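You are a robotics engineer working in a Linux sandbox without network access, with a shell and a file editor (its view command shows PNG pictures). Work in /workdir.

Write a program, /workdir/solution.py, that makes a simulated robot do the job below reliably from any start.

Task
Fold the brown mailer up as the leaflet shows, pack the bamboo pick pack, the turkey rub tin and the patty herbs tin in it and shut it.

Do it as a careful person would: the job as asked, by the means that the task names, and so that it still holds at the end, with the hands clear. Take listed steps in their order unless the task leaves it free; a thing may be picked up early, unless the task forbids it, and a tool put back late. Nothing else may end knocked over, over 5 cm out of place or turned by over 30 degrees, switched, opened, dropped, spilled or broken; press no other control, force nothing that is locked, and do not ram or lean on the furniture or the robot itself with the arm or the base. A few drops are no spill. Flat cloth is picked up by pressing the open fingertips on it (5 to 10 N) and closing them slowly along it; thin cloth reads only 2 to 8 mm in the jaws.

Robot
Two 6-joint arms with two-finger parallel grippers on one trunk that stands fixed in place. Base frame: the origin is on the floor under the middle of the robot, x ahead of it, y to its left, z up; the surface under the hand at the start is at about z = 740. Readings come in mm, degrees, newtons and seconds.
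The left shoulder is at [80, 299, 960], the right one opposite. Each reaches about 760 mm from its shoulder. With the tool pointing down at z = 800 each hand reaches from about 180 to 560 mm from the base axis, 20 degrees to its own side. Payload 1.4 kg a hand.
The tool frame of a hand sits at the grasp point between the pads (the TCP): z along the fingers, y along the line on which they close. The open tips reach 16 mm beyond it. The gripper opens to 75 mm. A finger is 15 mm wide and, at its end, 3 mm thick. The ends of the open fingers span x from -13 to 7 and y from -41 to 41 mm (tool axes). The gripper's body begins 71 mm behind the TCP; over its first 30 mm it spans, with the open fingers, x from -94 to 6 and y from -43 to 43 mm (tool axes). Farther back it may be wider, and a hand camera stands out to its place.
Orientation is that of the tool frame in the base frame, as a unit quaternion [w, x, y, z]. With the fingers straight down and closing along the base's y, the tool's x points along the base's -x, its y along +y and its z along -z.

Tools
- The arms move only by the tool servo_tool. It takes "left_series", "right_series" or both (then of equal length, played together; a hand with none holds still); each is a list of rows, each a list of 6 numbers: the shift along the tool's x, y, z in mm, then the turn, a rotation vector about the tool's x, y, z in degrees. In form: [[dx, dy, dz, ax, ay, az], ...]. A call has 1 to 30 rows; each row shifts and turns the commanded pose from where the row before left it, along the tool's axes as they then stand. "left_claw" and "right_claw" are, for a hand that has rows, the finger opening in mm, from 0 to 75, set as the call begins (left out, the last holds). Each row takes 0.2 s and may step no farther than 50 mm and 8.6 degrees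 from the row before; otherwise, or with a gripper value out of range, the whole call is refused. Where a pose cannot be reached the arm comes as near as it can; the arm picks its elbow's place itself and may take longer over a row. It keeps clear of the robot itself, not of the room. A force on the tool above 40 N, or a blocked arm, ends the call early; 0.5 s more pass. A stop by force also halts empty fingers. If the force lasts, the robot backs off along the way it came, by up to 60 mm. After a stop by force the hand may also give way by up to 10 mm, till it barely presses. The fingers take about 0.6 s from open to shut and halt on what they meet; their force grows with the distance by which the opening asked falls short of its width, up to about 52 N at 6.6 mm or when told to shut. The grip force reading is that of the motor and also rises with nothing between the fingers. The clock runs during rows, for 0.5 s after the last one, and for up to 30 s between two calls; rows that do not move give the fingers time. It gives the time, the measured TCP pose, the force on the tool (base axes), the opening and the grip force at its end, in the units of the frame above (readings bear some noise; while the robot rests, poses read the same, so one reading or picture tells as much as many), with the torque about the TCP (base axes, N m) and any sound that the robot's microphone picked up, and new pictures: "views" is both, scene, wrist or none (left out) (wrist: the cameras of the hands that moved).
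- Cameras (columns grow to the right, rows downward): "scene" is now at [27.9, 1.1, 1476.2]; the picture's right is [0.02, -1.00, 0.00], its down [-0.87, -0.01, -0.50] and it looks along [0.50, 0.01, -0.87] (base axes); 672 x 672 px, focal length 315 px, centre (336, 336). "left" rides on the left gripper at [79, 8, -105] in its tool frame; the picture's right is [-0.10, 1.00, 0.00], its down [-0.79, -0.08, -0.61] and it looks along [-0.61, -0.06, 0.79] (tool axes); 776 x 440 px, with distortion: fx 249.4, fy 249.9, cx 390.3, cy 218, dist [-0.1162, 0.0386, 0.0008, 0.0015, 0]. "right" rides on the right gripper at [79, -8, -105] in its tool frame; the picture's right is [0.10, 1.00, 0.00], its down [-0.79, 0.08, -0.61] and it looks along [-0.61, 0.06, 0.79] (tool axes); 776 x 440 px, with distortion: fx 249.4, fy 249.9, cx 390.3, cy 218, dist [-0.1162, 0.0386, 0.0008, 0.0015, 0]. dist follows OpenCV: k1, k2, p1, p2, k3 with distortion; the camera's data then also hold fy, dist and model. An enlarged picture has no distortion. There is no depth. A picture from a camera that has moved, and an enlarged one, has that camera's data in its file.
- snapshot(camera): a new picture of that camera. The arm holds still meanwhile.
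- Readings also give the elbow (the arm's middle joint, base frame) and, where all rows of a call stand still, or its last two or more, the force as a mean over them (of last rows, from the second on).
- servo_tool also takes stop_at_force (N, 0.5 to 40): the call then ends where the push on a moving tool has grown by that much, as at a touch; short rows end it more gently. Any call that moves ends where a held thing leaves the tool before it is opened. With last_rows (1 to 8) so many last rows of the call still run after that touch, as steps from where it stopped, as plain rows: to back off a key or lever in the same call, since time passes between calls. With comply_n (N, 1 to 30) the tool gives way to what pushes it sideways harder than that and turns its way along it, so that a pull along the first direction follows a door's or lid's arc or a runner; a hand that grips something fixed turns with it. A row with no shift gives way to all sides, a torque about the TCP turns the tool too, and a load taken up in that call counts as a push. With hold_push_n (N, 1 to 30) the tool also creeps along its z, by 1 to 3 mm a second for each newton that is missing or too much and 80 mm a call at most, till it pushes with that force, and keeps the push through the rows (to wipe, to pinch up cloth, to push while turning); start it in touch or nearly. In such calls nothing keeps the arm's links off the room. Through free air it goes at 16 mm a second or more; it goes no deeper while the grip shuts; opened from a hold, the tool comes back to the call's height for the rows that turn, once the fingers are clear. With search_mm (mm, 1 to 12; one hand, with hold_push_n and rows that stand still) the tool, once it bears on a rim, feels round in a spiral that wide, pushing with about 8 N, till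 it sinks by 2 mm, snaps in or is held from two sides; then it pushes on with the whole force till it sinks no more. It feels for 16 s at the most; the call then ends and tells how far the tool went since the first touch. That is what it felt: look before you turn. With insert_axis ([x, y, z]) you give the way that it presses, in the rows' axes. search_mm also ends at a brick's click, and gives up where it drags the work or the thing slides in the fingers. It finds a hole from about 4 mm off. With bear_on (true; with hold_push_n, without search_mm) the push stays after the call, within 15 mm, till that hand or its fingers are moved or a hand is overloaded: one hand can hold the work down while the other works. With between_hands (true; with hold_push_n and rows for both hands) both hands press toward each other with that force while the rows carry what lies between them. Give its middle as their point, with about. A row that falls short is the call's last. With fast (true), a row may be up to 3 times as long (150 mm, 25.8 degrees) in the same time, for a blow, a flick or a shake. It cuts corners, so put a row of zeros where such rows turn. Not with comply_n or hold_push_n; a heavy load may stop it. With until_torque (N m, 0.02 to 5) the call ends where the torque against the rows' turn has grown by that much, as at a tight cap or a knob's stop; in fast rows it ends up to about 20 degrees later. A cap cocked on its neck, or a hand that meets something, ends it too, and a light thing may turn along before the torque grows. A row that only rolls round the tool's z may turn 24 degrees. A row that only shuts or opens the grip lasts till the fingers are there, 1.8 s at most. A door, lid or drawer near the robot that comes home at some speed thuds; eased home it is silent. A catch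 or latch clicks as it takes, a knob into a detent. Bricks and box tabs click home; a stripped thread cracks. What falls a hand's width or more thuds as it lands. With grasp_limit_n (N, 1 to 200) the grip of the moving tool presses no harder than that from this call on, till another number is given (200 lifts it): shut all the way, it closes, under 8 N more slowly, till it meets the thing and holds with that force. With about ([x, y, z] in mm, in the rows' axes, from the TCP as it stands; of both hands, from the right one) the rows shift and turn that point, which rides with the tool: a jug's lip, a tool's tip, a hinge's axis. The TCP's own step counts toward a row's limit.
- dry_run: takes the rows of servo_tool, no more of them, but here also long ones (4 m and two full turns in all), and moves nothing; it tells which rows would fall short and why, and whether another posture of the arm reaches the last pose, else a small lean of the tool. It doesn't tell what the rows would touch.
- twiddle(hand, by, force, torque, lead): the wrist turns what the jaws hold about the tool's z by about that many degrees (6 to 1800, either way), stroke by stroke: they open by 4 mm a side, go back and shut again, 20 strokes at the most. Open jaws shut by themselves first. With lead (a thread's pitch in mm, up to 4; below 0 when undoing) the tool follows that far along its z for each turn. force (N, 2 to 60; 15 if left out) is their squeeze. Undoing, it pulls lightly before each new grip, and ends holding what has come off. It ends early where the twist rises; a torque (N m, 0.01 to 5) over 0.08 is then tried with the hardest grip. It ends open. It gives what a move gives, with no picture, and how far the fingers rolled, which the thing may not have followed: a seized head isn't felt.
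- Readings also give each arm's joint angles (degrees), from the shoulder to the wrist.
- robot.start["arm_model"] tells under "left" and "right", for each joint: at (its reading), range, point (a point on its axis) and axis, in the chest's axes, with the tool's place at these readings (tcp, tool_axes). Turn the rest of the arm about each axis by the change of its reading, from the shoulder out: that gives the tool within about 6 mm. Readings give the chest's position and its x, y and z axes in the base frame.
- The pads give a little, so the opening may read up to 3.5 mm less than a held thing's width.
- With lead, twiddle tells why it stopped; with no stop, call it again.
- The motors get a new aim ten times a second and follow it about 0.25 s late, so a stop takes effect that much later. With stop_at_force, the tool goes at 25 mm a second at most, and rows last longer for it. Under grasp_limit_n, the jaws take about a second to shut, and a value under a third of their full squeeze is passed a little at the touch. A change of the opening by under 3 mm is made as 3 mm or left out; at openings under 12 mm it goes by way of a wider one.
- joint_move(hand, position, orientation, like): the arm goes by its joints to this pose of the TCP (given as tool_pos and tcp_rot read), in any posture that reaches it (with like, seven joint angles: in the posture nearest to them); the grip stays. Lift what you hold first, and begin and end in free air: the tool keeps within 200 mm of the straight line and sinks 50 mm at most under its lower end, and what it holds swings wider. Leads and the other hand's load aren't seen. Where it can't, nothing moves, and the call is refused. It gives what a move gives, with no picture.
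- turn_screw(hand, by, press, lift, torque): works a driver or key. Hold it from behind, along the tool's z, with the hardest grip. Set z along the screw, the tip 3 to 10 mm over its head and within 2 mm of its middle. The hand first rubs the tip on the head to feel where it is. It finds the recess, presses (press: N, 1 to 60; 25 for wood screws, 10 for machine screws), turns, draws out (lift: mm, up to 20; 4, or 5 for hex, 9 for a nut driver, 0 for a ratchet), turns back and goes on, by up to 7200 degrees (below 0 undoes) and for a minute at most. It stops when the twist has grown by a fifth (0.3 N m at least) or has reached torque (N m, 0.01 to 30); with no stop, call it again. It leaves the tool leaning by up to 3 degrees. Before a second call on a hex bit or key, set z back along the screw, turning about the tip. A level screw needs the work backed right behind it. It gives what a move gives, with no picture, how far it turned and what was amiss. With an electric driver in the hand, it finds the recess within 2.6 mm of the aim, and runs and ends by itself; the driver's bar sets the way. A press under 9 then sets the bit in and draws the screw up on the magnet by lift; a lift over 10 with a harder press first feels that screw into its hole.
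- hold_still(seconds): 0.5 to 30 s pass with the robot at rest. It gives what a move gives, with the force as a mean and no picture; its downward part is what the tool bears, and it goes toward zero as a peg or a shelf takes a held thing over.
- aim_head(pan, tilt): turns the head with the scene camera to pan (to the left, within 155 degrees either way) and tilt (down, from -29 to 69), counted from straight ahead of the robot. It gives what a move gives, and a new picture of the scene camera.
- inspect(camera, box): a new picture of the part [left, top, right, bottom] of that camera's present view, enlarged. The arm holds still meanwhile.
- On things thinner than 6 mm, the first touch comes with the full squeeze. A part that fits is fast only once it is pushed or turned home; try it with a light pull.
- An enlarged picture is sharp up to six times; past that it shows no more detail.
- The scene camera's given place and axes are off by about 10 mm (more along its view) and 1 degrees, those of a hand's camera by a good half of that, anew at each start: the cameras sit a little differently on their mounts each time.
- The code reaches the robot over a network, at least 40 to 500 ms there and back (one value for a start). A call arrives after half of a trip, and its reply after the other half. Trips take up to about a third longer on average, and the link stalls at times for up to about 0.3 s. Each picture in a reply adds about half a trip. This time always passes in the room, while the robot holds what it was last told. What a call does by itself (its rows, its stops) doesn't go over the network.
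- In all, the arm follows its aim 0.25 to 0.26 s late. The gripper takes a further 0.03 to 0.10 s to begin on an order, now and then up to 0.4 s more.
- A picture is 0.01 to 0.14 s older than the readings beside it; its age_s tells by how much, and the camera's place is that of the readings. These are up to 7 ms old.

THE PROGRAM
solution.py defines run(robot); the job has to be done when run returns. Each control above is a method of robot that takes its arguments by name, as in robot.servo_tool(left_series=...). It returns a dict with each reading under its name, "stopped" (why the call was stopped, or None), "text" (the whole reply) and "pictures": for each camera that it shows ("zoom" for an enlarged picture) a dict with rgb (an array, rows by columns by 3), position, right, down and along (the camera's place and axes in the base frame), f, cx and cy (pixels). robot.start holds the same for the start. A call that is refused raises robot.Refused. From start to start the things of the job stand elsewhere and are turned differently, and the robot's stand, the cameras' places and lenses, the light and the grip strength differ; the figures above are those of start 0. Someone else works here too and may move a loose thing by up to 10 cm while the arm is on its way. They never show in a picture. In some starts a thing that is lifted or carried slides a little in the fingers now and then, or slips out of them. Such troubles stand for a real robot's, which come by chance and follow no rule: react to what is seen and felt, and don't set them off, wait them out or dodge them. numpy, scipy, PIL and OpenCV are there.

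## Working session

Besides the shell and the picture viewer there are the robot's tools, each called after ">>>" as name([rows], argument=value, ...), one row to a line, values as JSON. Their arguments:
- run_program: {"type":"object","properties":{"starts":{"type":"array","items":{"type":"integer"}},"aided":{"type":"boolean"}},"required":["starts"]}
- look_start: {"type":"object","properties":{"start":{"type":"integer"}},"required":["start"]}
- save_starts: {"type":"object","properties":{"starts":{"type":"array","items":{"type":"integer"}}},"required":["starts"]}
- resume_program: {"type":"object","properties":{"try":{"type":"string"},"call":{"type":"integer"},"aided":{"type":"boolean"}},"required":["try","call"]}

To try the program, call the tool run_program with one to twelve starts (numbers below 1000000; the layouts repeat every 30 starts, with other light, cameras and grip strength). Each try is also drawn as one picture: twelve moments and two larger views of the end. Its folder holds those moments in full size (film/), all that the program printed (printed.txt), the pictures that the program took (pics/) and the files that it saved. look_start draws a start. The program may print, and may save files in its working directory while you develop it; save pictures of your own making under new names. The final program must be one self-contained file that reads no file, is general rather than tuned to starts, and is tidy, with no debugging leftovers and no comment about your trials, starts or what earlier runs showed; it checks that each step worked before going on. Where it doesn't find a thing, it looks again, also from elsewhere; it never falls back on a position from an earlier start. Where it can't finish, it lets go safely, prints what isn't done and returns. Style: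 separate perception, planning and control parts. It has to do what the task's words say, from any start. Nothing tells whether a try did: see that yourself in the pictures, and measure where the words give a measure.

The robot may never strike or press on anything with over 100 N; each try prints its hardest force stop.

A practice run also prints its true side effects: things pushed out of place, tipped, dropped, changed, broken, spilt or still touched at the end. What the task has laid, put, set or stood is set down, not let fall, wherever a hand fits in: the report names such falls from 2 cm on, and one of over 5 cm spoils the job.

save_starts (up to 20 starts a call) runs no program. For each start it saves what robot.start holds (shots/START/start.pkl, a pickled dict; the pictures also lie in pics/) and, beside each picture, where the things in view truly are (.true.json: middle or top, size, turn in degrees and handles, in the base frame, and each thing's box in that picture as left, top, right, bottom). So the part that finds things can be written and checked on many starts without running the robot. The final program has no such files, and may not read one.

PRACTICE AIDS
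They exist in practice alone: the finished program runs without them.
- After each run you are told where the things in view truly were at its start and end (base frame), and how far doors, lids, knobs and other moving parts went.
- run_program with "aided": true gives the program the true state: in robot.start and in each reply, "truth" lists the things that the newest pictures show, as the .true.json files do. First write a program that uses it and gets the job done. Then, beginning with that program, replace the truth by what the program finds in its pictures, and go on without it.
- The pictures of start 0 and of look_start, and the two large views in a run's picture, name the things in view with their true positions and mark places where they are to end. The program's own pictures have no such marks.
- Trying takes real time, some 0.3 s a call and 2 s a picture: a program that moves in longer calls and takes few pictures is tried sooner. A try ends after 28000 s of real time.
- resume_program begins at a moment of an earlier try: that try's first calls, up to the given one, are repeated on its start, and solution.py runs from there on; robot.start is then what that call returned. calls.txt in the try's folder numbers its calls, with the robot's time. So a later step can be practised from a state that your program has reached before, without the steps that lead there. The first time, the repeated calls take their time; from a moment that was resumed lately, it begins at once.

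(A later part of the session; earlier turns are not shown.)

```bash
cd /workdir && cat src/50_control.py src/60_job.py src/62_prepare.py
```

```text
# ======================================================================================
# Control
# ======================================================================================

class Rig:
    """The robot: moves the hands to true poses and takes pictures."""

    def __init__(self, robot):
        self.robot = robot
        self.reply = start = robot.start
        self.arms, self.sent, self.goal, self.joints, self.trim, self.leads = {}, {}, {}, {}, {}, {}
        for hand in HANDS:
            seat = inverse(read_pose(start, hand)) @ camera_pose(start["pictures"][hand])
            self.arms[hand] = ArmModel(start["arm_model"][hand], np.array(start["chest position"]), seat)
            self._start_from_reading(hand)
        self.calibration = Calibration(self.arms)
        self.overview = None

    # -- readings --

    def read_joints(self, hand):
        arm, rounded = self.arms[hand], read_joints(self.reply, hand)
        exact = arm.solve(read_pose(self.reply, hand), rounded, arm.as_read)
        return rounded if exact is None else exact

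    def tool(self, hand):
        return self.arms[hand].truly(self.read_joints(hand))

    def point(self, hand, point=TIP):
        return carry(self.tool(hand), point)

    def opening(self, hand):
        return self.reply[hand + "_grip_width"]

    def force(self, hand):
        return np.array(self.reply[hand + "_ft_force"])

    def push(self, hand, point=TIP):
        """The force with which a point of the tool pushes, from how far the soft joints trail their aims."""
        joints = self.read_joints(hand)
        per_newton = np.stack([self.arms[hand].yield_to(joints, axis, point) for axis in np.eye(3)], 1)
        return np.linalg.lstsq(per_newton, self.leads[hand][0] - joints, rcond=None)[0]

    def strongest(self, hand, direction, point, lag=95.0):
        """The force in a direction up to which the hand doesn't trail its aim so far as to count as blocked."""
        arm, joints = self.arms[hand], self.joints[hand]
        step = difference(arm.as_read(joints + arm.yield_to(joints, 10 * direction, point)), arm.as_read(joints))
        return 10 * lag / np.linalg.norm(step[:3])

    def view(self, camera, box=None):
        if box is None:
            picture = self.robot.snapshot(camera=camera)["pictures"][camera]
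        else:
            picture = self.robot.inspect(camera=camera, box=[int(value) for value in box])["pictures"]["zoom"]
        view = View(picture, camera, None if camera == "scene" else self.read_joints(camera))
        view.camera = self.calibration.camera(view)
        return view

    def close_view(self, place, radius):
        """An enlarged picture of the scene camera, of what lies within a radius of a place."""
        middle = self.overview.pixels(np.asarray(place, float))
        half = radius * self.overview.focal[0] / carry(inverse(self.overview.camera), place)[2]
        middle = np.clip(middle, half, self.overview.size - half)
        return self.view("scene", [*(middle - half), *(middle + half)])

    def look_over(self):
        self.overview = self.view("scene")
        return self.overview

    def heard(self, sound):
        return sound in str(self.reply.get("heard"))

    # -- moves --

    def _start_from_reading(self, hand):
        self.sent[hand] = read_pose(self.reply, hand)
        self.joints[hand] = self.read_joints(hand)
        self.goal[hand] = Aim(self.tool(hand))
        self.trim[hand] = np.zeros(6)
        self.leads[hand] = self.joints[hand], np.zeros(6)

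    def models_changed(self):
        for hand in HANDS:
            goal = self.goal[hand]
            self.goal[hand] = Aim(self.arms[hand].truly(self.joints[hand]), goal.force, goal.point)

    def _with_lead(self, hand, joints):
        """The pose to send for a joint aim: each joint is led a little, to get over its friction."""
        last, lead = self.leads[hand]
        lead = np.clip(lead + 0.5 * (joints - last), -FRICTION_LEAD, FRICTION_LEAD)
        self.leads[hand] = joints, lead
        return self.arms[hand].as_read(joints + lead)

    def _rows(self, aims):
        """Rows that take each hand through its list of joint aims; steps that are too long are split."""
        rows = {hand: [] for hand in aims}
        for index in range(max(len(series) for series in aims.values())):
            starts = dict(self.sent)
            ends = {hand: self._with_lead(hand, series[min(index, len(series) - 1)]) for hand, series in aims.items()}
            steps = np.array([difference(ends[hand], starts[hand]) for hand in aims])
            count = int(max(np.linalg.norm(steps[:, :3], axis=1).max() / 49,
                            np.linalg.norm(steps[:, 3:], axis=1).max() / 8.5)) + 1
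            for hand in aims:
                for share in np.arange(1, count + 1) / count:
                    target = blend(starts[hand], ends[hand], share)
                    step = inverse(self.sent[hand]) @ target
                    rows[hand].append([float(value) for value in (*step[:3, 3], *turn_vector(step))])
                    self.sent[hand] = target
        return rows

    def _play(self, aims, claws=None, **options):
        """Sends the hands through their joint aims."""
        rows = self._rows(aims)
        options.update({hand + "_claw": float(claw) for hand, claw in (claws or {}).items()})
        for first in range(0, max(map(len, rows.values())), 30):
            self.reply = self.robot.servo_tool(**options, **{hand + "_series": rows[hand][first:first + 30] for hand in rows})
            cut_short = self.reply["stopped"] or next((key for key in self.reply if "out of reach" in key), None)
            if cut_short:
                self.reply = self.robot.hold_still(seconds=0.5)
                for hand in aims:
                    self._start_from_reading(hand)
                raise Trouble(f"a move was cut short ({cut_short})")

    def _joint_aim(self, hand, joints, aim):
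        return joints + self.arms[hand].yield_to(joints, aim.force, aim.point, aim.torque) + self.trim[hand]

    def _row_count(self, hand, a, b, speed):
        step = difference(b.tool, a.tool)
        travel = np.linalg.norm(carry(b.tool, b.point) - carry(a.tool, b.point)) + 3 * np.linalg.norm(b.force - a.force)
        return int(np.ceil(max(travel / (0.2 * speed), np.linalg.norm(step[:3]) / 40, np.linalg.norm(step[3:]) / 7, 1)))

    def follow(self, paths, speed=120, claws=None, wait=0, **options):
        """Moves hands along straight lines through their aims; several hands pass theirs at the same time."""
        paths = {hand: [aim if isinstance(aim, Aim) else Aim(aim) for aim in path] for hand, path in paths.items()}
        series = {hand: [] for hand in paths}
        last = {hand: self.goal[hand] for hand in paths}
        joints = {hand: self.joints[hand] for hand in paths}
        for index in range(max(len(path) for path in paths.values())):
            ends = {hand: path[min(index, len(path) - 1)] for hand, path in paths.items()}
            count = max(self._row_count(hand, last[hand], ends[hand], speed) for hand in paths)
            for hand, end in ends.items():
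                centre = pose(end.point)
                torque = last[hand].torque + np.cross(last[hand].place() - carry(last[hand].tool, end.point), last[hand].force)
                for share in np.arange(1, count + 1) / count:
                    tool = blend(last[hand].tool @ centre, end.tool @ centre, share) @ inverse(centre)
                    joints[hand] = self.arms[hand].solve(tool, joints[hand])
                    if joints[hand] is None or self.arms[hand].margin(joints[hand]) < 0:
                        raise Trouble(f"the {hand} hand can't reach {np.round(tool[:3, 3])}")
                    force = last[hand].force + share * (end.force - last[hand].force)
                    aim = Aim(tool, force, end.point, torque + share * (end.torque - torque))
                    series[hand].append(self._joint_aim(hand, joints[hand], aim))
            last = ends
        self.goal.update(last)
        self.joints.update(joints)
        self._play({hand: rows + rows[-1:] * wait for hand, rows in series.items()}, claws, **options)

    def line(self, hand, *aims, claw=None, **options):
        self.follow({hand: aims}, claws=None if claw is None else {hand: claw}, **options)

    def swing(self, goals, claws=None):
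        """Moves hands through free air by their joints."""
        series = {}
        for hand, goal in goals.items():
            arm, start = self.arms[hand], self.joints[hand]
            end = arm.solve(goal, READY_JOINTS)
            if end is None or arm.margin(end) < 0:
                raise Trouble(f"the {hand} hand can't reach {np.round(goal[:3, 3])}")
            probes = [arm.as_read(start + share * (end - start)) for share in np.linspace(0, 1, 11)]
            steps = np.array([difference(b, a) for a, b in zip(probes, probes[1:])])
            count = int(np.ceil(10 * max(np.linalg.norm(steps[:, :3], axis=1).max() / 40,
                                         np.linalg.norm(steps[:, 3:], axis=1).max() / 7.5, 0.1)))
            series[hand] = [start + share * (end - start) for share in np.arange(1, count + 1) / count]
            self.goal[hand], self.joints[hand], self.trim[hand] = Aim(goal), end, np.zeros(6)
        self._play(series, claws)

    def settle(self, *hands, within=1.0, tries=3):
        """Trims away what friction has left between free hands and their goals."""
        for _ in range(tries):
            off = [hand for hand in hands
                   if np.linalg.norm(carry(self.tool(hand), TIP) - carry(self.goal[hand].tool, TIP)) > within]
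            if not off:
                return
            for hand in off:
                self.trim[hand] += np.clip(0.7 * (self.joints[hand] - self.read_joints(hand)), -1.5, 1.5)
            self.follow({hand: [self.goal[hand]] for hand in off})


# ======================================================================================
# Control: the state of the job, and moves that several steps use
# ======================================================================================

class Job:
    """What is known of the work.  The holder is the hand that keeps the mailer still; `grips` names gripped panels."""

    def __init__(self, robot):
        self.rig = Rig(robot)
        self.mailer = self.layout = self.holder = None
        self.grips = {}
        self.places = {}

    # -- looking --

    def look(self):
        """Corrects what is expected of the mailer by a picture."""
        raise NotImplementedError

    def expect(self, angles):
        self.mailer = self.mailer.folded(angles)

    def find_blank(self):
        """Finds the flat blank.  Gives the picture that shows it."""
        rig = self.rig
        for _ in range(3):
            rough = find_blank(rig.look_over())
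            if rough is not None:
                view = rig.close_view(carry(rough, BLANK_PIVOT), 290)
                sighting = fit_blank(view, rough)
                if sighting is not None:
                    self.mailer = Mailer(levelled(view.camera @ sighting))
                    return view
        raise Trouble("the flat mailer was not found")

    def find_items(self, items):
        """Finds items on the table; where the head camera doesn't see one, the hands look for it."""
        rig, found = self.rig, {}

        def search(view):
            for item in items:
                sighting = find_item(view, item)
                if sighting is not None and sighting[1] > found.get(item, (None, 0.5))[1]:
                    found[item] = sighting
            return len(found) == len(items)

        spots = [(self.places[item][:3, 3], 190) for item in items if item in self.places]
        spots += [((470, y, TABLE_Z), 300) for y in (310, -310, 0)]
        lookouts = [(hand, y) for y in (380, 150) for hand in HANDS]
        if not any(search(rig.close_view(*spot)) for spot in spots) and \
                not any(search(self._view_from_above(*lookout)) for lookout in lookouts):
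            raise Trouble(" and ".join(item.name for item in items if item not in found) + " not found")
        self.places.update({item: place for item, (place, _) in found.items()})

    def _view_from_above(self, hand, y):
        self.rig.swing({hand: tool_at([360, outward(hand) * y, 1000], hand_turn(0, 0))})
        view = self.rig.view(hand)
        self.park(hand)
        return view

    # -- free moves --

    def park(self, *hands):
        self.rig.swing({hand: parked(hand) for hand in hands})

    def stand_by(self, hand):
        self.rig.swing({hand: beside(self.mailer, hand)})

    def let_go(self, hand, opening=30):
        """Takes the force off a hand, opens it if it grips, and draws it back along its fingers."""
        rig, tool = self.rig, self.rig.tool(hand)
        if self.holder == hand:
            self.holder = None
        self.work(hand, tool)
        if self.grips.pop(hand, None):
            self.work(hand, tool, claw=opening, grasp_limit_n=200, wait=2)
        else:
            tool = raised(tool, 15)
        self.work(hand, tool, backed_off(tool, 75), speed=150)

    def hover(self, slides):
        """Brings the shut fingers over the starts of their slides."""
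        self.rig.swing({hand: raised(slide.aim(0).tool, 45) for hand, slide in slides.items()}, claws=dict.fromkeys(slides, 0))

    def slide(self, slides, press=3.5):
        """Presses the shut fingers on a thing and slides it over the table."""
        rig = self.rig
        rig.follow({hand: [raised(slide.aim(0).tool, 7)] for hand, slide in slides.items()}, speed=80)
        rig.follow({hand: [raised(slide.aim(0).tool, -3), slide.aim(0, press)] for hand, slide in slides.items()}, speed=35)
        rig.follow({hand: [slide.aim(share, press, 0.55 * press) for share in (0.02, 0.25, 0.5, 0.75, 1)]
                    for hand, slide in slides.items()}, speed=80)
        for _ in range(5):
            ends = {hand: rig.goal[hand] for hand in slides}
            misses = {hand: (end.place() - rig.point(hand, end.point)) * [1, 1, 0] for hand, end in ends.items()}
            if max(np.linalg.norm(miss) for miss in misses.values()) < 5:
                break
            rig.follow({hand: [Aim(end.tool, end.force + np.clip(0.09 * misses[hand], -1.2, 1.2), end.point)]
                        for hand, end in ends.items()}, speed=40)
        rig.follow({hand: [Aim(rig.tool(hand), press * DOWN, rig.goal[hand].point), rig.tool(hand), raised(rig.tool(hand), 50)]
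                    for hand in slides})

    # -- one hand holds the mailer, the other works on it --

    def hold(self, hand, panel, spot, leaning, force=18.0):
        """Presses a panel on the table."""
        rig = self.rig

        def above():
            place = self.mailer.point(panel, side_of(hand) * spot[0], spot[1], CARD)
            return touch(place, attitude(self.mailer, hand, *leaning), DOWN)

        rig.swing({hand: raised(backed_off(above().tool, 70), 15)}, claws={hand: 0})
        self.look()
        aim = above()
        rig.line(hand, raised(aim.tool, 8), speed=90)
        rig.line(hand, raised(aim.tool, -3), speed=35)
        force = min(force, rig.strongest(hand, DOWN, aim.point))
        self.holder = hand
        self.work(hand, Aim(rig.tool(hand), force * DOWN, aim.point), speed=90)
        self.look()

    def work(self, hand, *aims, claw=None, **options):
        """Moves a hand through aims, while the holder takes its push."""
        paths = {hand: [aim if isinstance(aim, Aim) else Aim(aim) for aim in aims]}
        if self.holder == other(hand):
            held = self.rig.goal[self.holder]
            if self.grips.get(self.holder) == "lid":
                paths[self.holder] = [Aim(held.tool, 5 * DOWN, held.point).against(aim) for aim in paths[hand]]
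            else:
                paths[self.holder] = [Aim(held.tool, [*(-0.55 * aim.force[:2]), held.force[2]], held.point)
                                      for aim in paths[hand]]
        self.rig.follow(paths, claws=None if claw is None else {hand: claw}, **options)

    def pinch(self, hand, aim, panel, force=200, layers=1):
        """Shuts the fingers on a panel and checks that they have it."""
        self.grips[hand] = panel
        self.work(hand, aim, claw=0, grasp_limit_n=force, wait=4)
        if abs(self.rig.opening(hand) - layers * CARD + 0.5) > 1.5 * layers:
            raise Trouble(f"the {hand} hand missed the panel '{panel}'")

    def push_through(self, sweep, end, speed=80):
        """Brings the shut fingers to a panel and folds it to an angle.  Gives the force that this took."""
        rig, hand, start = self.rig, sweep.hand, sweep.start
        ready = sweep.aim(start, gap=16)
        rig.swing({hand: backed_off(ready.tool, 50)}, claws={hand: 0})
        self.work(hand, ready, sweep.aim(start, gap=2), speed=90)
        angles = np.linspace(start, end, int((end - start) / 12) + 2)[1:]
        self.work(hand, *[sweep.aim(angle, sweep.force(angle)) for angle in angles], speed=speed)
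        return sweep.force(end)


# ======================================================================================
# Steps: getting ready
# ======================================================================================

def calibrate(job):
    """Shows the blank to all cameras, to learn where the hands and the cameras truly are."""
    rig = job.rig
    job.park(*HANDS)
    job.find_blank()
    place, views = job.mailer.place, []
    for hand in HANDS:
        for goal in calibration_poses(hand, place):
            if rig.arms[hand].ease(goal) > 2:
                rig.swing({hand: goal}, claws={hand: WIDE_OPEN})
                views.append(rig.view(hand))
        job.park(hand)
    scene = job.find_blank()
    if apart(job.mailer.place, place) > 5:
        raise Trouble("the mailer was moved meanwhile")
    sightings = rig.calibration.add_round(job.mailer.place, scene, views)
    rig.models_changed()
    job.mailer = Mailer(on_table(*rig.calibration.places[-1]))
    if sightings < 3:
        raise Trouble("a hand camera did not see the mailer")


def survey(job):
    job.park(*HANDS)
    job.find_blank()
    job.find_items(ITEMS)
    job.layout = Layout(Table(job.rig.overview, job.mailer.place, job.places), job.rig.arms)


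def stow(job, item, obstacles):
    """Slides an item to a spot beside the work."""
    hand, spot = hand_for(job.places[item]), job.layout.stowage(item, job.places, obstacles)
    job.hover({hand: item_slide(job.rig.arms[hand], item, job.places[item], spot)})
    if item_in_view(job, hand, item) < 15:
        job.slide({hand: item_slide(job.rig.arms[hand], item, job.places[item], spot)})
        job.places[item] = pose(spot)
    job.park(hand)
    job.find_items([item])


def item_in_view(job, hand, item):
    """Looks at an item with the hand that is over it.  Gives how far it lies from where it was thought to be."""
    sighting = find_item(job.rig.view(hand), item)
    if sighting is None:
        return np.inf
    known, job.places[item] = job.places[item], sighting[0]
    return np.linalg.norm(known[:3, 3] - sighting[0][:3, 3])


def make_room(job):
    """Clears the items out of the way and turns the blank so that its front wall is next to the robot."""
    layout = job.layout
    job.park(*HANDS)
    for _ in range(16):
        job.find_blank()
        place = job.mailer.place
        in_the_way = [item for item in ITEMS if not layout.is_stowed(item, job.places)]
        if in_the_way:
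            stow(job, max(in_the_way, key=lambda item: abs(job.places[item][1, 3])), carry(place, BORDER))
        elif not layout.is_laid_ready(place):
            slides = blank_slides(job.rig.arms, place, layout.next_blank_place(place, job.places))
            job.hover(slides)
            job.slide(slides)
            job.park(*HANDS)
        else:
            return
    raise Trouble("the mailer could not be laid ready")
```

```bash
cd /workdir && cat src/64_fold.py src/66_pack.py src/68_shut.py src/70_run.py
```

```text
# ======================================================================================
# Steps: the back and front walls
#
# A crease springs back by some 65 degrees, so each is folded that much too far, or held till it is locked.
# ======================================================================================

def pry_wing(job):
    """Lifts the left wing off the table, so that a finger gets under it."""
    rig, hand = job.rig, "left"
    pry, press, lift, angle = Pry(job.mailer, hand, "wing-", "wing-", (141.8, 184), 27), 5.0, 2.2, 45
    rig.swing({hand: backed_off(pry.aim(0, (-9, 0, 15)).tool, 30)}, claws={hand: pry.OPENING})
    job.work(hand, pry.aim(0, (-9, 0, 6)), speed=90)
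    rig.settle(hand, within=2)
    job.work(hand, pry.aim(0, (-8, 0, -3)), pry.aim(0, (3, 0, -3)), speed=40)
    rig.trim[hand][:] = 0
    job.work(hand, pry.aim(0, pry.offset_of(rig.tool(hand)) + [0.3 * press, 0, -0.6], press, -3), speed=60)
    offset = pry.offset_of(rig.tool(hand))
    job.work(hand, *[pry.aim(step, offset, press, lift * min(step / 12, 1)) for step in np.linspace(0, angle, 7)[1:]], speed=70)
    job.work(hand, pry.aim(0.7 * angle, offset, 0.6 * press), pry.aim(0.6 * angle, (-15, offset[1], 0)), speed=90)
    job.expect({"wing-": 18})


def take_flat_wing(job):
    """The left hand takes the left wing of the flat blank, while the right one holds the lid down."""
    rig, hand = job.rig, "left"
    job.hold("right", "lid", (40, 150), (15, 25, 45))
    for _ in range(4):
        pry_wing(job)
        job.look()
        if job.mailer.angles["wing-"] > 10:
            break
        job.work(hand, raised(rig.goal[hand].tool, 30))
    else:
        raise Trouble("the wing could not be lifted")
    scoop, out = wing_grip(job.mailer, 0, 42, 20, depth=26), job.mailer.direction("floor", -1, 0, 0)
    job.work(hand, raised(shifted(scoop.tool, 45 * out), 8), claw=50)
    job.work(hand, shifted(scoop.tool, 28 * out))
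    rig.settle(hand, within=2)
    job.work(hand, scoop, speed=50)
    job.pinch(hand, scoop, "wing-", force=20)
    job.expect({"wing-": 42})
    job.let_go("right")


def raise_back_wall(job):
    """The left hand rolls the lid and the back wall over the floor by the wing."""
    rig, hand = job.rig, "left"
    job.hold("right", "floor", (60, -25), (30, 32, 10))
    mailer = job.mailer
    job.work(hand, *[wing_grip(mailer, *state, push=2.2) for state in BACK_WALL_ROLL],
             wing_grip(mailer, 111, 0, -36, push=0.7, weight=3.5), speed=90)
    job.expect({"back": 114, "wing-": 0})
    job.let_go("right")
    rig.line("right", shifted(rig.tool("right"), mailer.direction("floor", 230, np.clip(400 - mailer.place[0, 3], 0, 70), 30)), speed=200)


def overfold_back_wall(job):
    """The right hand presses the back wall far down, so that it stays upright; the left one bends the lid back."""
    rig = job.rig
    mailer = job.mailer.moved(job.layout.at(-5, -80, 11))
    job.work("left", wing_grip(mailer, 118, -3, -36, weight=4.2), wing_grip(mailer, 138, -13, -36, weight=3.3), speed=80)
    job.mailer = mailer.folded({"back": 136, "wing-": -8, "lid": 7})
    job.look()
    mailer, start = job.mailer, job.mailer.angles["back"]
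    hold = WingHold(mailer, rig.tool("left"))
    rig.swing({"right": backed_off(back_press(mailer, start, gap=15).tool, 50)})
    job.work("right", back_press(mailer, start, gap=15), back_press(mailer, start), speed=90)
    force = min(28, rig.strongest("right", DOWN, TIP))
    rig.follow({"right": [back_press(mailer, *press) for press in ((142, 8), (148, 15), (153, force))],
                "left": [hold.aim(mailer, *state) for state in ((142, 3, -10, 2), (148, 0, -12, 1), (153, -4, -12, 0))]},
               speed=60, wait=15)
    rig.follow({"right": [back_press(mailer, 153, force)], "left": [hold.aim(mailer, 153, -34, -6, push=-3)]}, speed=60)
    rig.follow({"right": [back_press(mailer, 148, 3), back_press(mailer, 132, gap=15)],
                "left": [hold.aim(mailer, 148, -22, -6, 1), hold.aim(mailer, 132, -10, -4, 1.5)]}, speed=90)
    rig.line("right", backed_off(rig.goal["right"].tool, 70), speed=200)
    job.stand_by("right")
    job.work("left", hold.aim(mailer, 112, -10, 0, 1), hold.aim(mailer, 98, -10, 4, 0.5))
    job.expect({"back": 98, "lid": -10, "wing-": 4})
    return hold


def offer_front_wall(job, hold):
    """The left hand rocks the mailer back, so that the front wall comes off the table; the right one takes it."""
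    rig = job.rig
    mailer = job.mailer.moved(job.layout.at(10, -20, 27))
    job.work("left", hold.aim(mailer, 75, -10, 10, 1), hold.aim(mailer, 50, -10, 18, 1.5), speed=80)
    job.mailer = mailer.folded({"back": 73, "wing-": 18}).rocked(22)
    job.look()
    tilt = job.mailer.tilt()
    job.expect({"front": 40 - tilt})
    aim = wall_grip(job.mailer, "right")
    rig.swing({"right": backed_off(aim.tool, 60)}, claws={"right": 72})
    job.work("right", aim, speed=80)
    job.pinch("right", aim, "front")
    tool = rig.tool("left")
    del job.grips["left"]
    job.work("left", tool, claw=30, wait=2)
    job.work("left", shifted(tool, job.mailer.direction("wing-", -50, 0, 0)), speed=150)
    job.park("left")


def raise_front_wall(job):
    tilt, mailer = job.mailer.tilt(), job.mailer.moved(job.layout.at(yaw=9))
    states = [(tilt, 40, 0), (tilt / 2, 50, 2), (0, 58, 3.5), (0, 80, 3.5), (0, 100, 3.5), (0, 80, 10)]
    job.work("right", *[wall_grip(mailer.rocked(rock).folded({"front": slope - rock}), "right", weight)
                        for rock, slope, weight in states], speed=70)
    job.mailer, job.holder = mailer.folded({"front": 80, "back": 85, "wing-": 10}), "right"
    job.look()


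def fold_long_walls(job):
    job.look()
    take_flat_wing(job)
    raise_back_wall(job)
    offer_front_wall(job, overfold_back_wall(job))
    raise_front_wall(job)


# ======================================================================================
# Steps: the ears and the side walls, with one hand on the front wall
# ======================================================================================

def hold_front_wall(job, hand):
    """Makes a hand the holder, by the front wall; the other one lets go."""
    rig = job.rig
    if job.holder == hand:
        return
    if job.holder is None:
        job.look()
    aim = wall_grip(job.mailer, hand)
    rig.swing({hand: raised(backed_off(aim.tool, 70), 10)}, claws={hand: 45})
    job.work(hand, aim, speed=90)
    rig.settle(hand, within=2)
    job.pinch(hand, aim, "front")
    former, job.holder = job.holder, hand
    rig.follow({hand: [wall_grip(job.mailer, hand, 5)], **({former: [rig.goal[former].tool]} if former else {})})
    if former:
        job.let_go(former, opening=35)
        job.stand_by(former)


def carry_to(job, place, front):
    """The holder slides the mailer to a place and sets the front wall's angle."""
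    hand, before = job.holder, job.mailer
    job.mailer = before.moved(place).folded({"front": front})
    job.rig.line(hand, wall_grip(before, hand, 2), wall_grip(job.mailer, hand, 2), wall_grip(job.mailer, hand, 10), speed=60)
    job.look()


def fold_ear(job, hand, wall):
    rig, end, rest = job.rig, 155, 82
    sweep = ear_sweep(job.mailer.folded({"back": max(job.mailer.angles["back"], 76)}), hand, wall)
    force = job.push_through(sweep, end)
    for _ in range(3):
        lag = sweep.lag(end, rig.tool(hand))
        if lag < 3:
            break
        force += min(lag, 15) * 0.13
        job.work(hand, sweep.aim(end, force), speed=80)
    clear = sweep.aim(rest, gap=12)
    job.work(hand, *[sweep.aim(rest + share * (end - rest), 0.6 * share * force) for share in (0.8, 0.6, 0.4, 0.2, 0)],
             clear, backed_off(clear.tool, 70), speed=120)
    job.expect({sweep.crease: rest})
    job.stand_by(hand)
    job.look()


def fold_ears(job, hand):
    hold_front_wall(job, other(hand))
    place = job.layout.at(yaw=9 * outward(hand))
    if apart(job.mailer.place, place) > 20:
        carry_to(job, place, 80)
    for wall in ("front", "back"):
        ear = f"{wall}_ear{SIDES[side_of(hand)]}"
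        for _ in range(3):
            if job.mailer.angles[ear] < 65:
                fold_ear(job, hand, wall)
        if job.mailer.angles[ear] < 65:
            raise Trouble(f"the {hand} {wall} ear doesn't stay in")


def heel(job, tilt=45):
    """The holder heels the mailer over, so that the far side wall comes off the table by a finger's breadth."""
    rig, hand, lean = job.rig, job.holder, outward(job.holder)
    rig.line(hand, wall_grip(job.mailer.folded({"front": 80}), hand))
    mailer = job.mailer.folded({"front": 80}).moved(job.layout.at(-5, 40 * lean, -5 * lean))
    rig.line(hand, *[heeling(mailer, hand, angle, 2.6 * min(angle / 15, 1)) for angle in np.linspace(0, tilt, 5)], speed=100)
    job.mailer = mailer.folded({"outer" + SIDES[lean]: 17, "front": 91}).moved(job.layout.at())
    rig.line(hand, *[heeling(mailer, hand, angle, 0.06 * max(angle - 20, 0)) for angle in np.linspace(tilt, 0, 5)[1:]],
             wall_grip(job.mailer.folded({"front": 80}), hand, 2), wall_grip(job.mailer, hand, 10), speed=100)
    job.look()


def pull_back_wall_up(job, hand):
    """Pulls the back wall upright by its ear: an ear that stands too high would keep the side wall from rolling in."""
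    mailer, ear = job.mailer, "back_ear" + SIDES[side_of(hand)]
    aim, upright = ear_grip(mailer, hand), mailer.folded({"back": 92, ear: 88})
    job.rig.swing({hand: backed_off(aim.tool, 70)}, claws={hand: 40})
    job.work(hand, aim, speed=90)
    job.pinch(hand, aim, ear, force=20)
    job.work(hand, ear_grip(upright.folded({"back": (92 + mailer.angles["back"]) / 2}), hand, 1), ear_grip(upright, hand, 4), speed=60)
    del job.grips[hand]
    job.work(hand, ear_grip(upright, hand, 2), claw=30, grasp_limit_n=200, wait=3)
    job.work(hand, ear_grip(upright, hand), backed_off(ear_grip(upright, hand).tool, 70), speed=150)
    job.mailer = upright.folded({"back": 86})
    job.stand_by(hand)
    job.look()


def roll_side_wall(job, hand):
    """Raises a side wall, rolls it over the ears and presses its tabs into their slots."""
    rig, roll = job.rig, Roll(job.mailer, hand)
    start = job.mailer.angles[roll.outer]
    rig.swing({hand: backed_off(roll.raising(start, gap=30).tool, 30)}, claws={hand: 0})
    job.work(hand, roll.raising(start, gap=25), roll.raising(start, gap=3), speed=90)
    job.work(hand, *[roll.raising(angle, 1.8 * min((angle - start) / 20, 1)) for angle in np.linspace(start, 90, 7)[1:]], speed=80)
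    job.work(hand, roll.rolling(45), claw=WIDE_OPEN, wait=2)
    job.work(hand, *[roll.rolling(angle) for angle in (60, 75, 90, 105, 120, 130)], speed=60)
    job.work(hand, roll.straddling(30, 3), claw=40, speed=60, wait=2)
    job.work(hand, roll.straddling(24, 2), claw=25, speed=30, wait=1)
    job.work(hand, roll.straddling(30, -1), claw=0, speed=20, wait=5)
    latched = rig.heard("click")
    job.work(hand, roll.straddling(28), claw=0, grasp_limit_n=5, wait=3)
    for height, force in ((22, 9), (16, 14)):
        if not (latched or rig.heard("click")):
            job.work(hand, roll.straddling(height, force), wait=3)
    latched = latched or rig.heard("click")
    job.work(hand, roll.straddling(22), claw=35, grasp_limit_n=200, wait=3)
    job.work(hand, backed_off(roll.straddling(22).tool, 20), roll.straddling(95), speed=150)
    job.expect({kind + SIDES[roll.side]: 90 for kind in ("outer", "rim", "inner", "front_ear", "back_ear")})
    job.stand_by(hand)
    job.look()
    if not latched:
        raise Trouble(f"the tabs of the {hand} side wall did not click home")


def fold_side(job, hand):
    hold_front_wall(job, other(hand))
    outer = "outer" + SIDES[side_of(hand)]
    for tilt in (45, 55):
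        if job.mailer.angles[outer] < 10:
            job.park(hand)
            heel(job, tilt)
    if job.mailer.angles[outer] < 10:
        raise Trouble(f"the {hand} side wall doesn't come off the table")
    if job.mailer.angles["back"] < 85:
        pull_back_wall_up(job, hand)
    roll_side_wall(job, hand)


# ======================================================================================
# Steps: packing
# ======================================================================================

GENTLE_GRIP = 10.0


def set_box_free(job):
    hand = job.holder
    if hand is not None:
        job.rig.line(hand, wall_grip(job.mailer.folded({"front": 88}), hand))
        job.let_go(hand)
    job.park(*HANDS)
    job.look()


def pick_up(job, item):
    """Takes an item off the table.  Gives the hand that has it."""
    rig = job.rig
    job.find_items([item])
    for _ in range(6):
        if not job.layout.is_handy(item, job.places):
            stow(job, item, job.mailer.point("floor", 0, 0, 0))
            continue
        hand = hand_for(job.places[item])
        rig.swing({hand: raised(item_pick(rig.arms[hand], item, job.places) @ item_seat(item), 45)}, claws={hand: WIDE_OPEN})
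        if item_in_view(job, hand, item) < 15:
            break
        job.park(hand)
        job.find_items([item])
    else:
        raise Trouble(f"the {item.name} could not be reached")
    tool = item_pick(rig.arms[hand], item, job.places) @ item_seat(item)
    rig.line(hand, raised(tool, 24))
    rig.settle(hand, within=2)
    rig.line(hand, tool, speed=60)
    job.grips[hand] = item.name
    rig.line(hand, tool, claw=0, grasp_limit_n=GENTLE_GRIP, wait=7)
    rig.line(hand, raised(tool, 26), speed=60)
    check_held(job, hand, item)
    return hand


def check_held(job, hand, item):
    if not -6 < job.rig.opening(hand) - item.width < 4:
        raise Trouble(f"the {item.name} is not in the hand")


def put_in(job, item, hand):
    rig, seat = job.rig, item_seat(item)
    rig.line(hand, item_way_in(job.mailer, item, hand)[0] @ seat)
    check_held(job, hand, item)
    job.look()
    way = [frame @ seat for frame in item_way_in(job.mailer, item, hand)]
    rig.line(hand, *way[:4])
    check_held(job, hand, item)
    rig.settle(hand, within=1.5)
    rig.line(hand, *way[4:], speed=40)
    del job.grips[hand]
    rig.line(hand, way[-1], claw=item.width + 9, grasp_limit_n=200, wait=2)
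    if item.round:
        rig.line(hand, backed_off(way[-1], 95))
    else:
        rig.line(hand, raised(way[-1], 32))
        rig.line(hand, raised(way[-1], 32), claw=0, wait=2)
        front = item.berth[1] - item.width / 2 + 2
        rig.line(hand, *[pack_push(job.mailer, hand, *spot) for spot in ((-32, 35), (-32, 11), (front, 11))], speed=50)
        rig.line(hand, *[pack_push(job.mailer, hand, *spot) for spot in ((-5, 12), (-15, 100))])
    job.stand_by(hand)
    job.park(hand)


def place_inside(job, item):
    """Where an item lies on the mailer's floor (in the mailer's frame), or None."""
    sighting = find_item(job.rig.close_view(job.mailer.point("floor", 0, 0, 20), 150), item, CARD)
    if sighting is None:
        return None
    place = inverse(job.mailer.place) @ sighting[0]
    return place if abs(place[0, 3]) < HALF_LENGTH and abs(place[1, 3]) < HALF_DEPTH else None


def pack(job, item):
    set_box_free(job)
    if place_inside(job, item) is None:
        put_in(job, item, pick_up(job, item))
        job.look()
        if place_inside(job, item) is None:
            raise Trouble(f"the {item.name} is not seen in the mailer")
    job.places.pop(item, None)


# ======================================================================================
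# Steps: the lid
# ======================================================================================

def clamp_lid(job, hand):
    rig, fingers = job.rig, LidHand(hand)

    def open_clamp():
        return pose(fingers.clamp(job.mailer).tool[:3, 3], fingers.clamp(job.mailer.folded({"lid": -6})).tool[:3, :3])

    job.stand_by(hand)
    rig.swing({hand: backed_off(open_clamp(), 100)}, claws={hand: 55})
    rig.settle(hand, within=2)
    job.look()
    mailer = job.mailer
    job.work(hand, open_clamp(), speed=90)
    job.pinch(hand, fingers.clamp(mailer), "lid")
    job.expect({"lid": 12})
    job.work(hand, fingers.clamp(mailer, 5), fingers.clamp(job.mailer, 5), speed=60)
    job.holder = hand
    job.look()


def fold_wing(job, hand):
    """Rolls a wing on to the lid with one finger, and pinches both."""
    rig, fingers, mailer = job.rig, LidHand(hand), job.mailer
    start = mailer.angles[fingers.wing]
    ready = fingers.folding(mailer, start, gap=22)
    rig.swing({hand: backed_off(ready.tool, 40)}, claws={hand: WIDE_OPEN})
    job.work(hand, ready, fingers.folding(mailer, start, gap=6), speed=90)
    job.work(hand, *[fingers.folding(mailer, angle, 3.3 * min((angle - start) / 15, 1))
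                     for angle in np.linspace(start, 130, 11)[1:]], speed=80)
    job.work(hand, fingers.pinching(mailer), claw=45, speed=40, wait=1)
    job.pinch(hand, fingers.pinching(mailer), "lid", layers=2)
    job.expect({fingers.wing: 172})
    rig.follow({hand: [fingers.clamp(mailer, 4)], other(hand): [LidHand(other(hand)).clamp(mailer, 1)]})
    job.holder = hand
    job.look()


def let_go_of_lid(job, hand, opening, distance):
    tool, job.holder = job.rig.tool(hand), other(hand)
    job.work(hand, tool)
    del job.grips[hand]
    job.work(hand, tool, claw=opening, wait=2)
    job.work(hand, backed_off(LidHand(hand).clamp(job.mailer).tool, distance))


def lower_lid(job, angle):
    """Both hands lower the lid part of the way, and slide the mailer to where the right wrist can go on."""
    mailer, place = job.mailer, on_table(480, 0, -82)
    states = [mailer.moved(blend(mailer.place, place, share)).folded({"lid": (1 - share) * mailer.angles["lid"] + share * angle})
              for share in np.linspace(0, 1, 6)[1:]]
    job.rig.follow({hand: [LidHand(hand).clamp(state, 2.5) for state in states] for hand in HANDS}, speed=70)
    job.mailer = states[-1]
    job.look()


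def tuck_in(job):
    """The left hand folds the tuck flap under the lid, and the right one lowers it behind the front wall."""
    rig, mailer = job.rig, job.mailer
    force = job.push_through(tuck_sweep(mailer), 122, speed=70)
    states = [mailer.folded({"lid": angle}) for angle in np.linspace(mailer.angles["lid"], 66, 4)[1:]]
    pushes = [tuck_sweep(state).aim(122, force) for state in states]
    rig.follow({"left": pushes, "right": [LidHand("right").clamp(state, 5).against(push) for state, push in zip(states, pushes)]},
               speed=50)
    job.mailer = states[-1].folded({"tuck": 102})
    job.work("left", tuck_sweep(job.mailer).aim(108, 1), tuck_sweep(job.mailer).aim(100, gap=15), speed=70)
    job.look()


def press_lid_home(job):
    rig = job.rig
    job.work("left", raised(rig.goal["left"].tool, 55), lid_press(job.mailer, gap=15), lid_press(job.mailer, 2), speed=90)
    job.holder = None
    job.let_go("right", opening=16)
    job.stand_by("right")
    job.look()
    mailer = job.mailer
    rig.line("left", *[lid_press(mailer.folded({"lid": angle}), force) for angle, force in ((75, 4), (83, 5), (90, 7), (90, 12))],
             speed=50, wait=3)
    job.expect({"lid": 90, "tuck": 90, "wing+": 100, "wing-": 100})
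    rig.line("left", lid_press(job.mailer), lid_press(job.mailer, gap=50), speed=80)
    job.park(*HANDS)
    job.look()


def shut(job):
    clamp_lid(job, "left")
    job.stand_by("right")
    fold_wing(job, "right")
    let_go_of_lid(job, "left", 30, 95)
    fold_wing(job, "left")
    lower_lid(job, 53)
    let_go_of_lid(job, "left", 18, 60)
    job.expect({"wing-": 102})
    job.look()
    tuck_in(job)
    press_lid_home(job)
    if job.mailer.angles["lid"] < 85:
        raise Trouble("the lid doesn't stay shut")


# ======================================================================================
# The job
# ======================================================================================

STEPS = [
    ("calibrate the cameras", calibrate),
    ("find the things", survey),
    ("lay the mailer ready", make_room),
    ("calibrate at the place of work", calibrate),
    ("fold the back and front walls", fold_long_walls),
    ("fold the left ears", partial(fold_ears, hand="left")),
    ("fold the right ears", partial(fold_ears, hand="right")),
    ("fold the right side wall", partial(fold_side, hand="right")),
    ("fold the left side wall", partial(fold_side, hand="left")),
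    *[("pack the " + item.name, partial(pack, item=item)) for item in ITEMS],
    ("shut the lid", shut),
]
TRIES = 3


def let_go_of_all(job):
    for hand in sorted(HANDS, key=lambda hand: hand == job.holder):
        at_work = hand in job.grips or job.rig.point(hand)[2] < TABLE_Z + 190
        for move in [job.let_go] * int(at_work) + [job.park]:
            try:
                move(hand)
            except Trouble as trouble:
                print(f"While letting go: {trouble}")


def carry_out(job, name, step):
    """Tries a step till it works.  Gives whether it did."""
    for _ in range(TRIES):
        try:
            step(job)
            return True
        except Trouble as trouble:
            print(f"Trying to {name}: {trouble}")
            let_go_of_all(job)
    return False


def run(robot):
    job = Job(robot)
    for index, (name, step) in enumerate(STEPS):
        if not carry_out(job, name, step):
            print("Not done: " + "; ".join(name for name, _ in STEPS[index:]))
            return
    print("The mailer is folded, packed and shut.")
```

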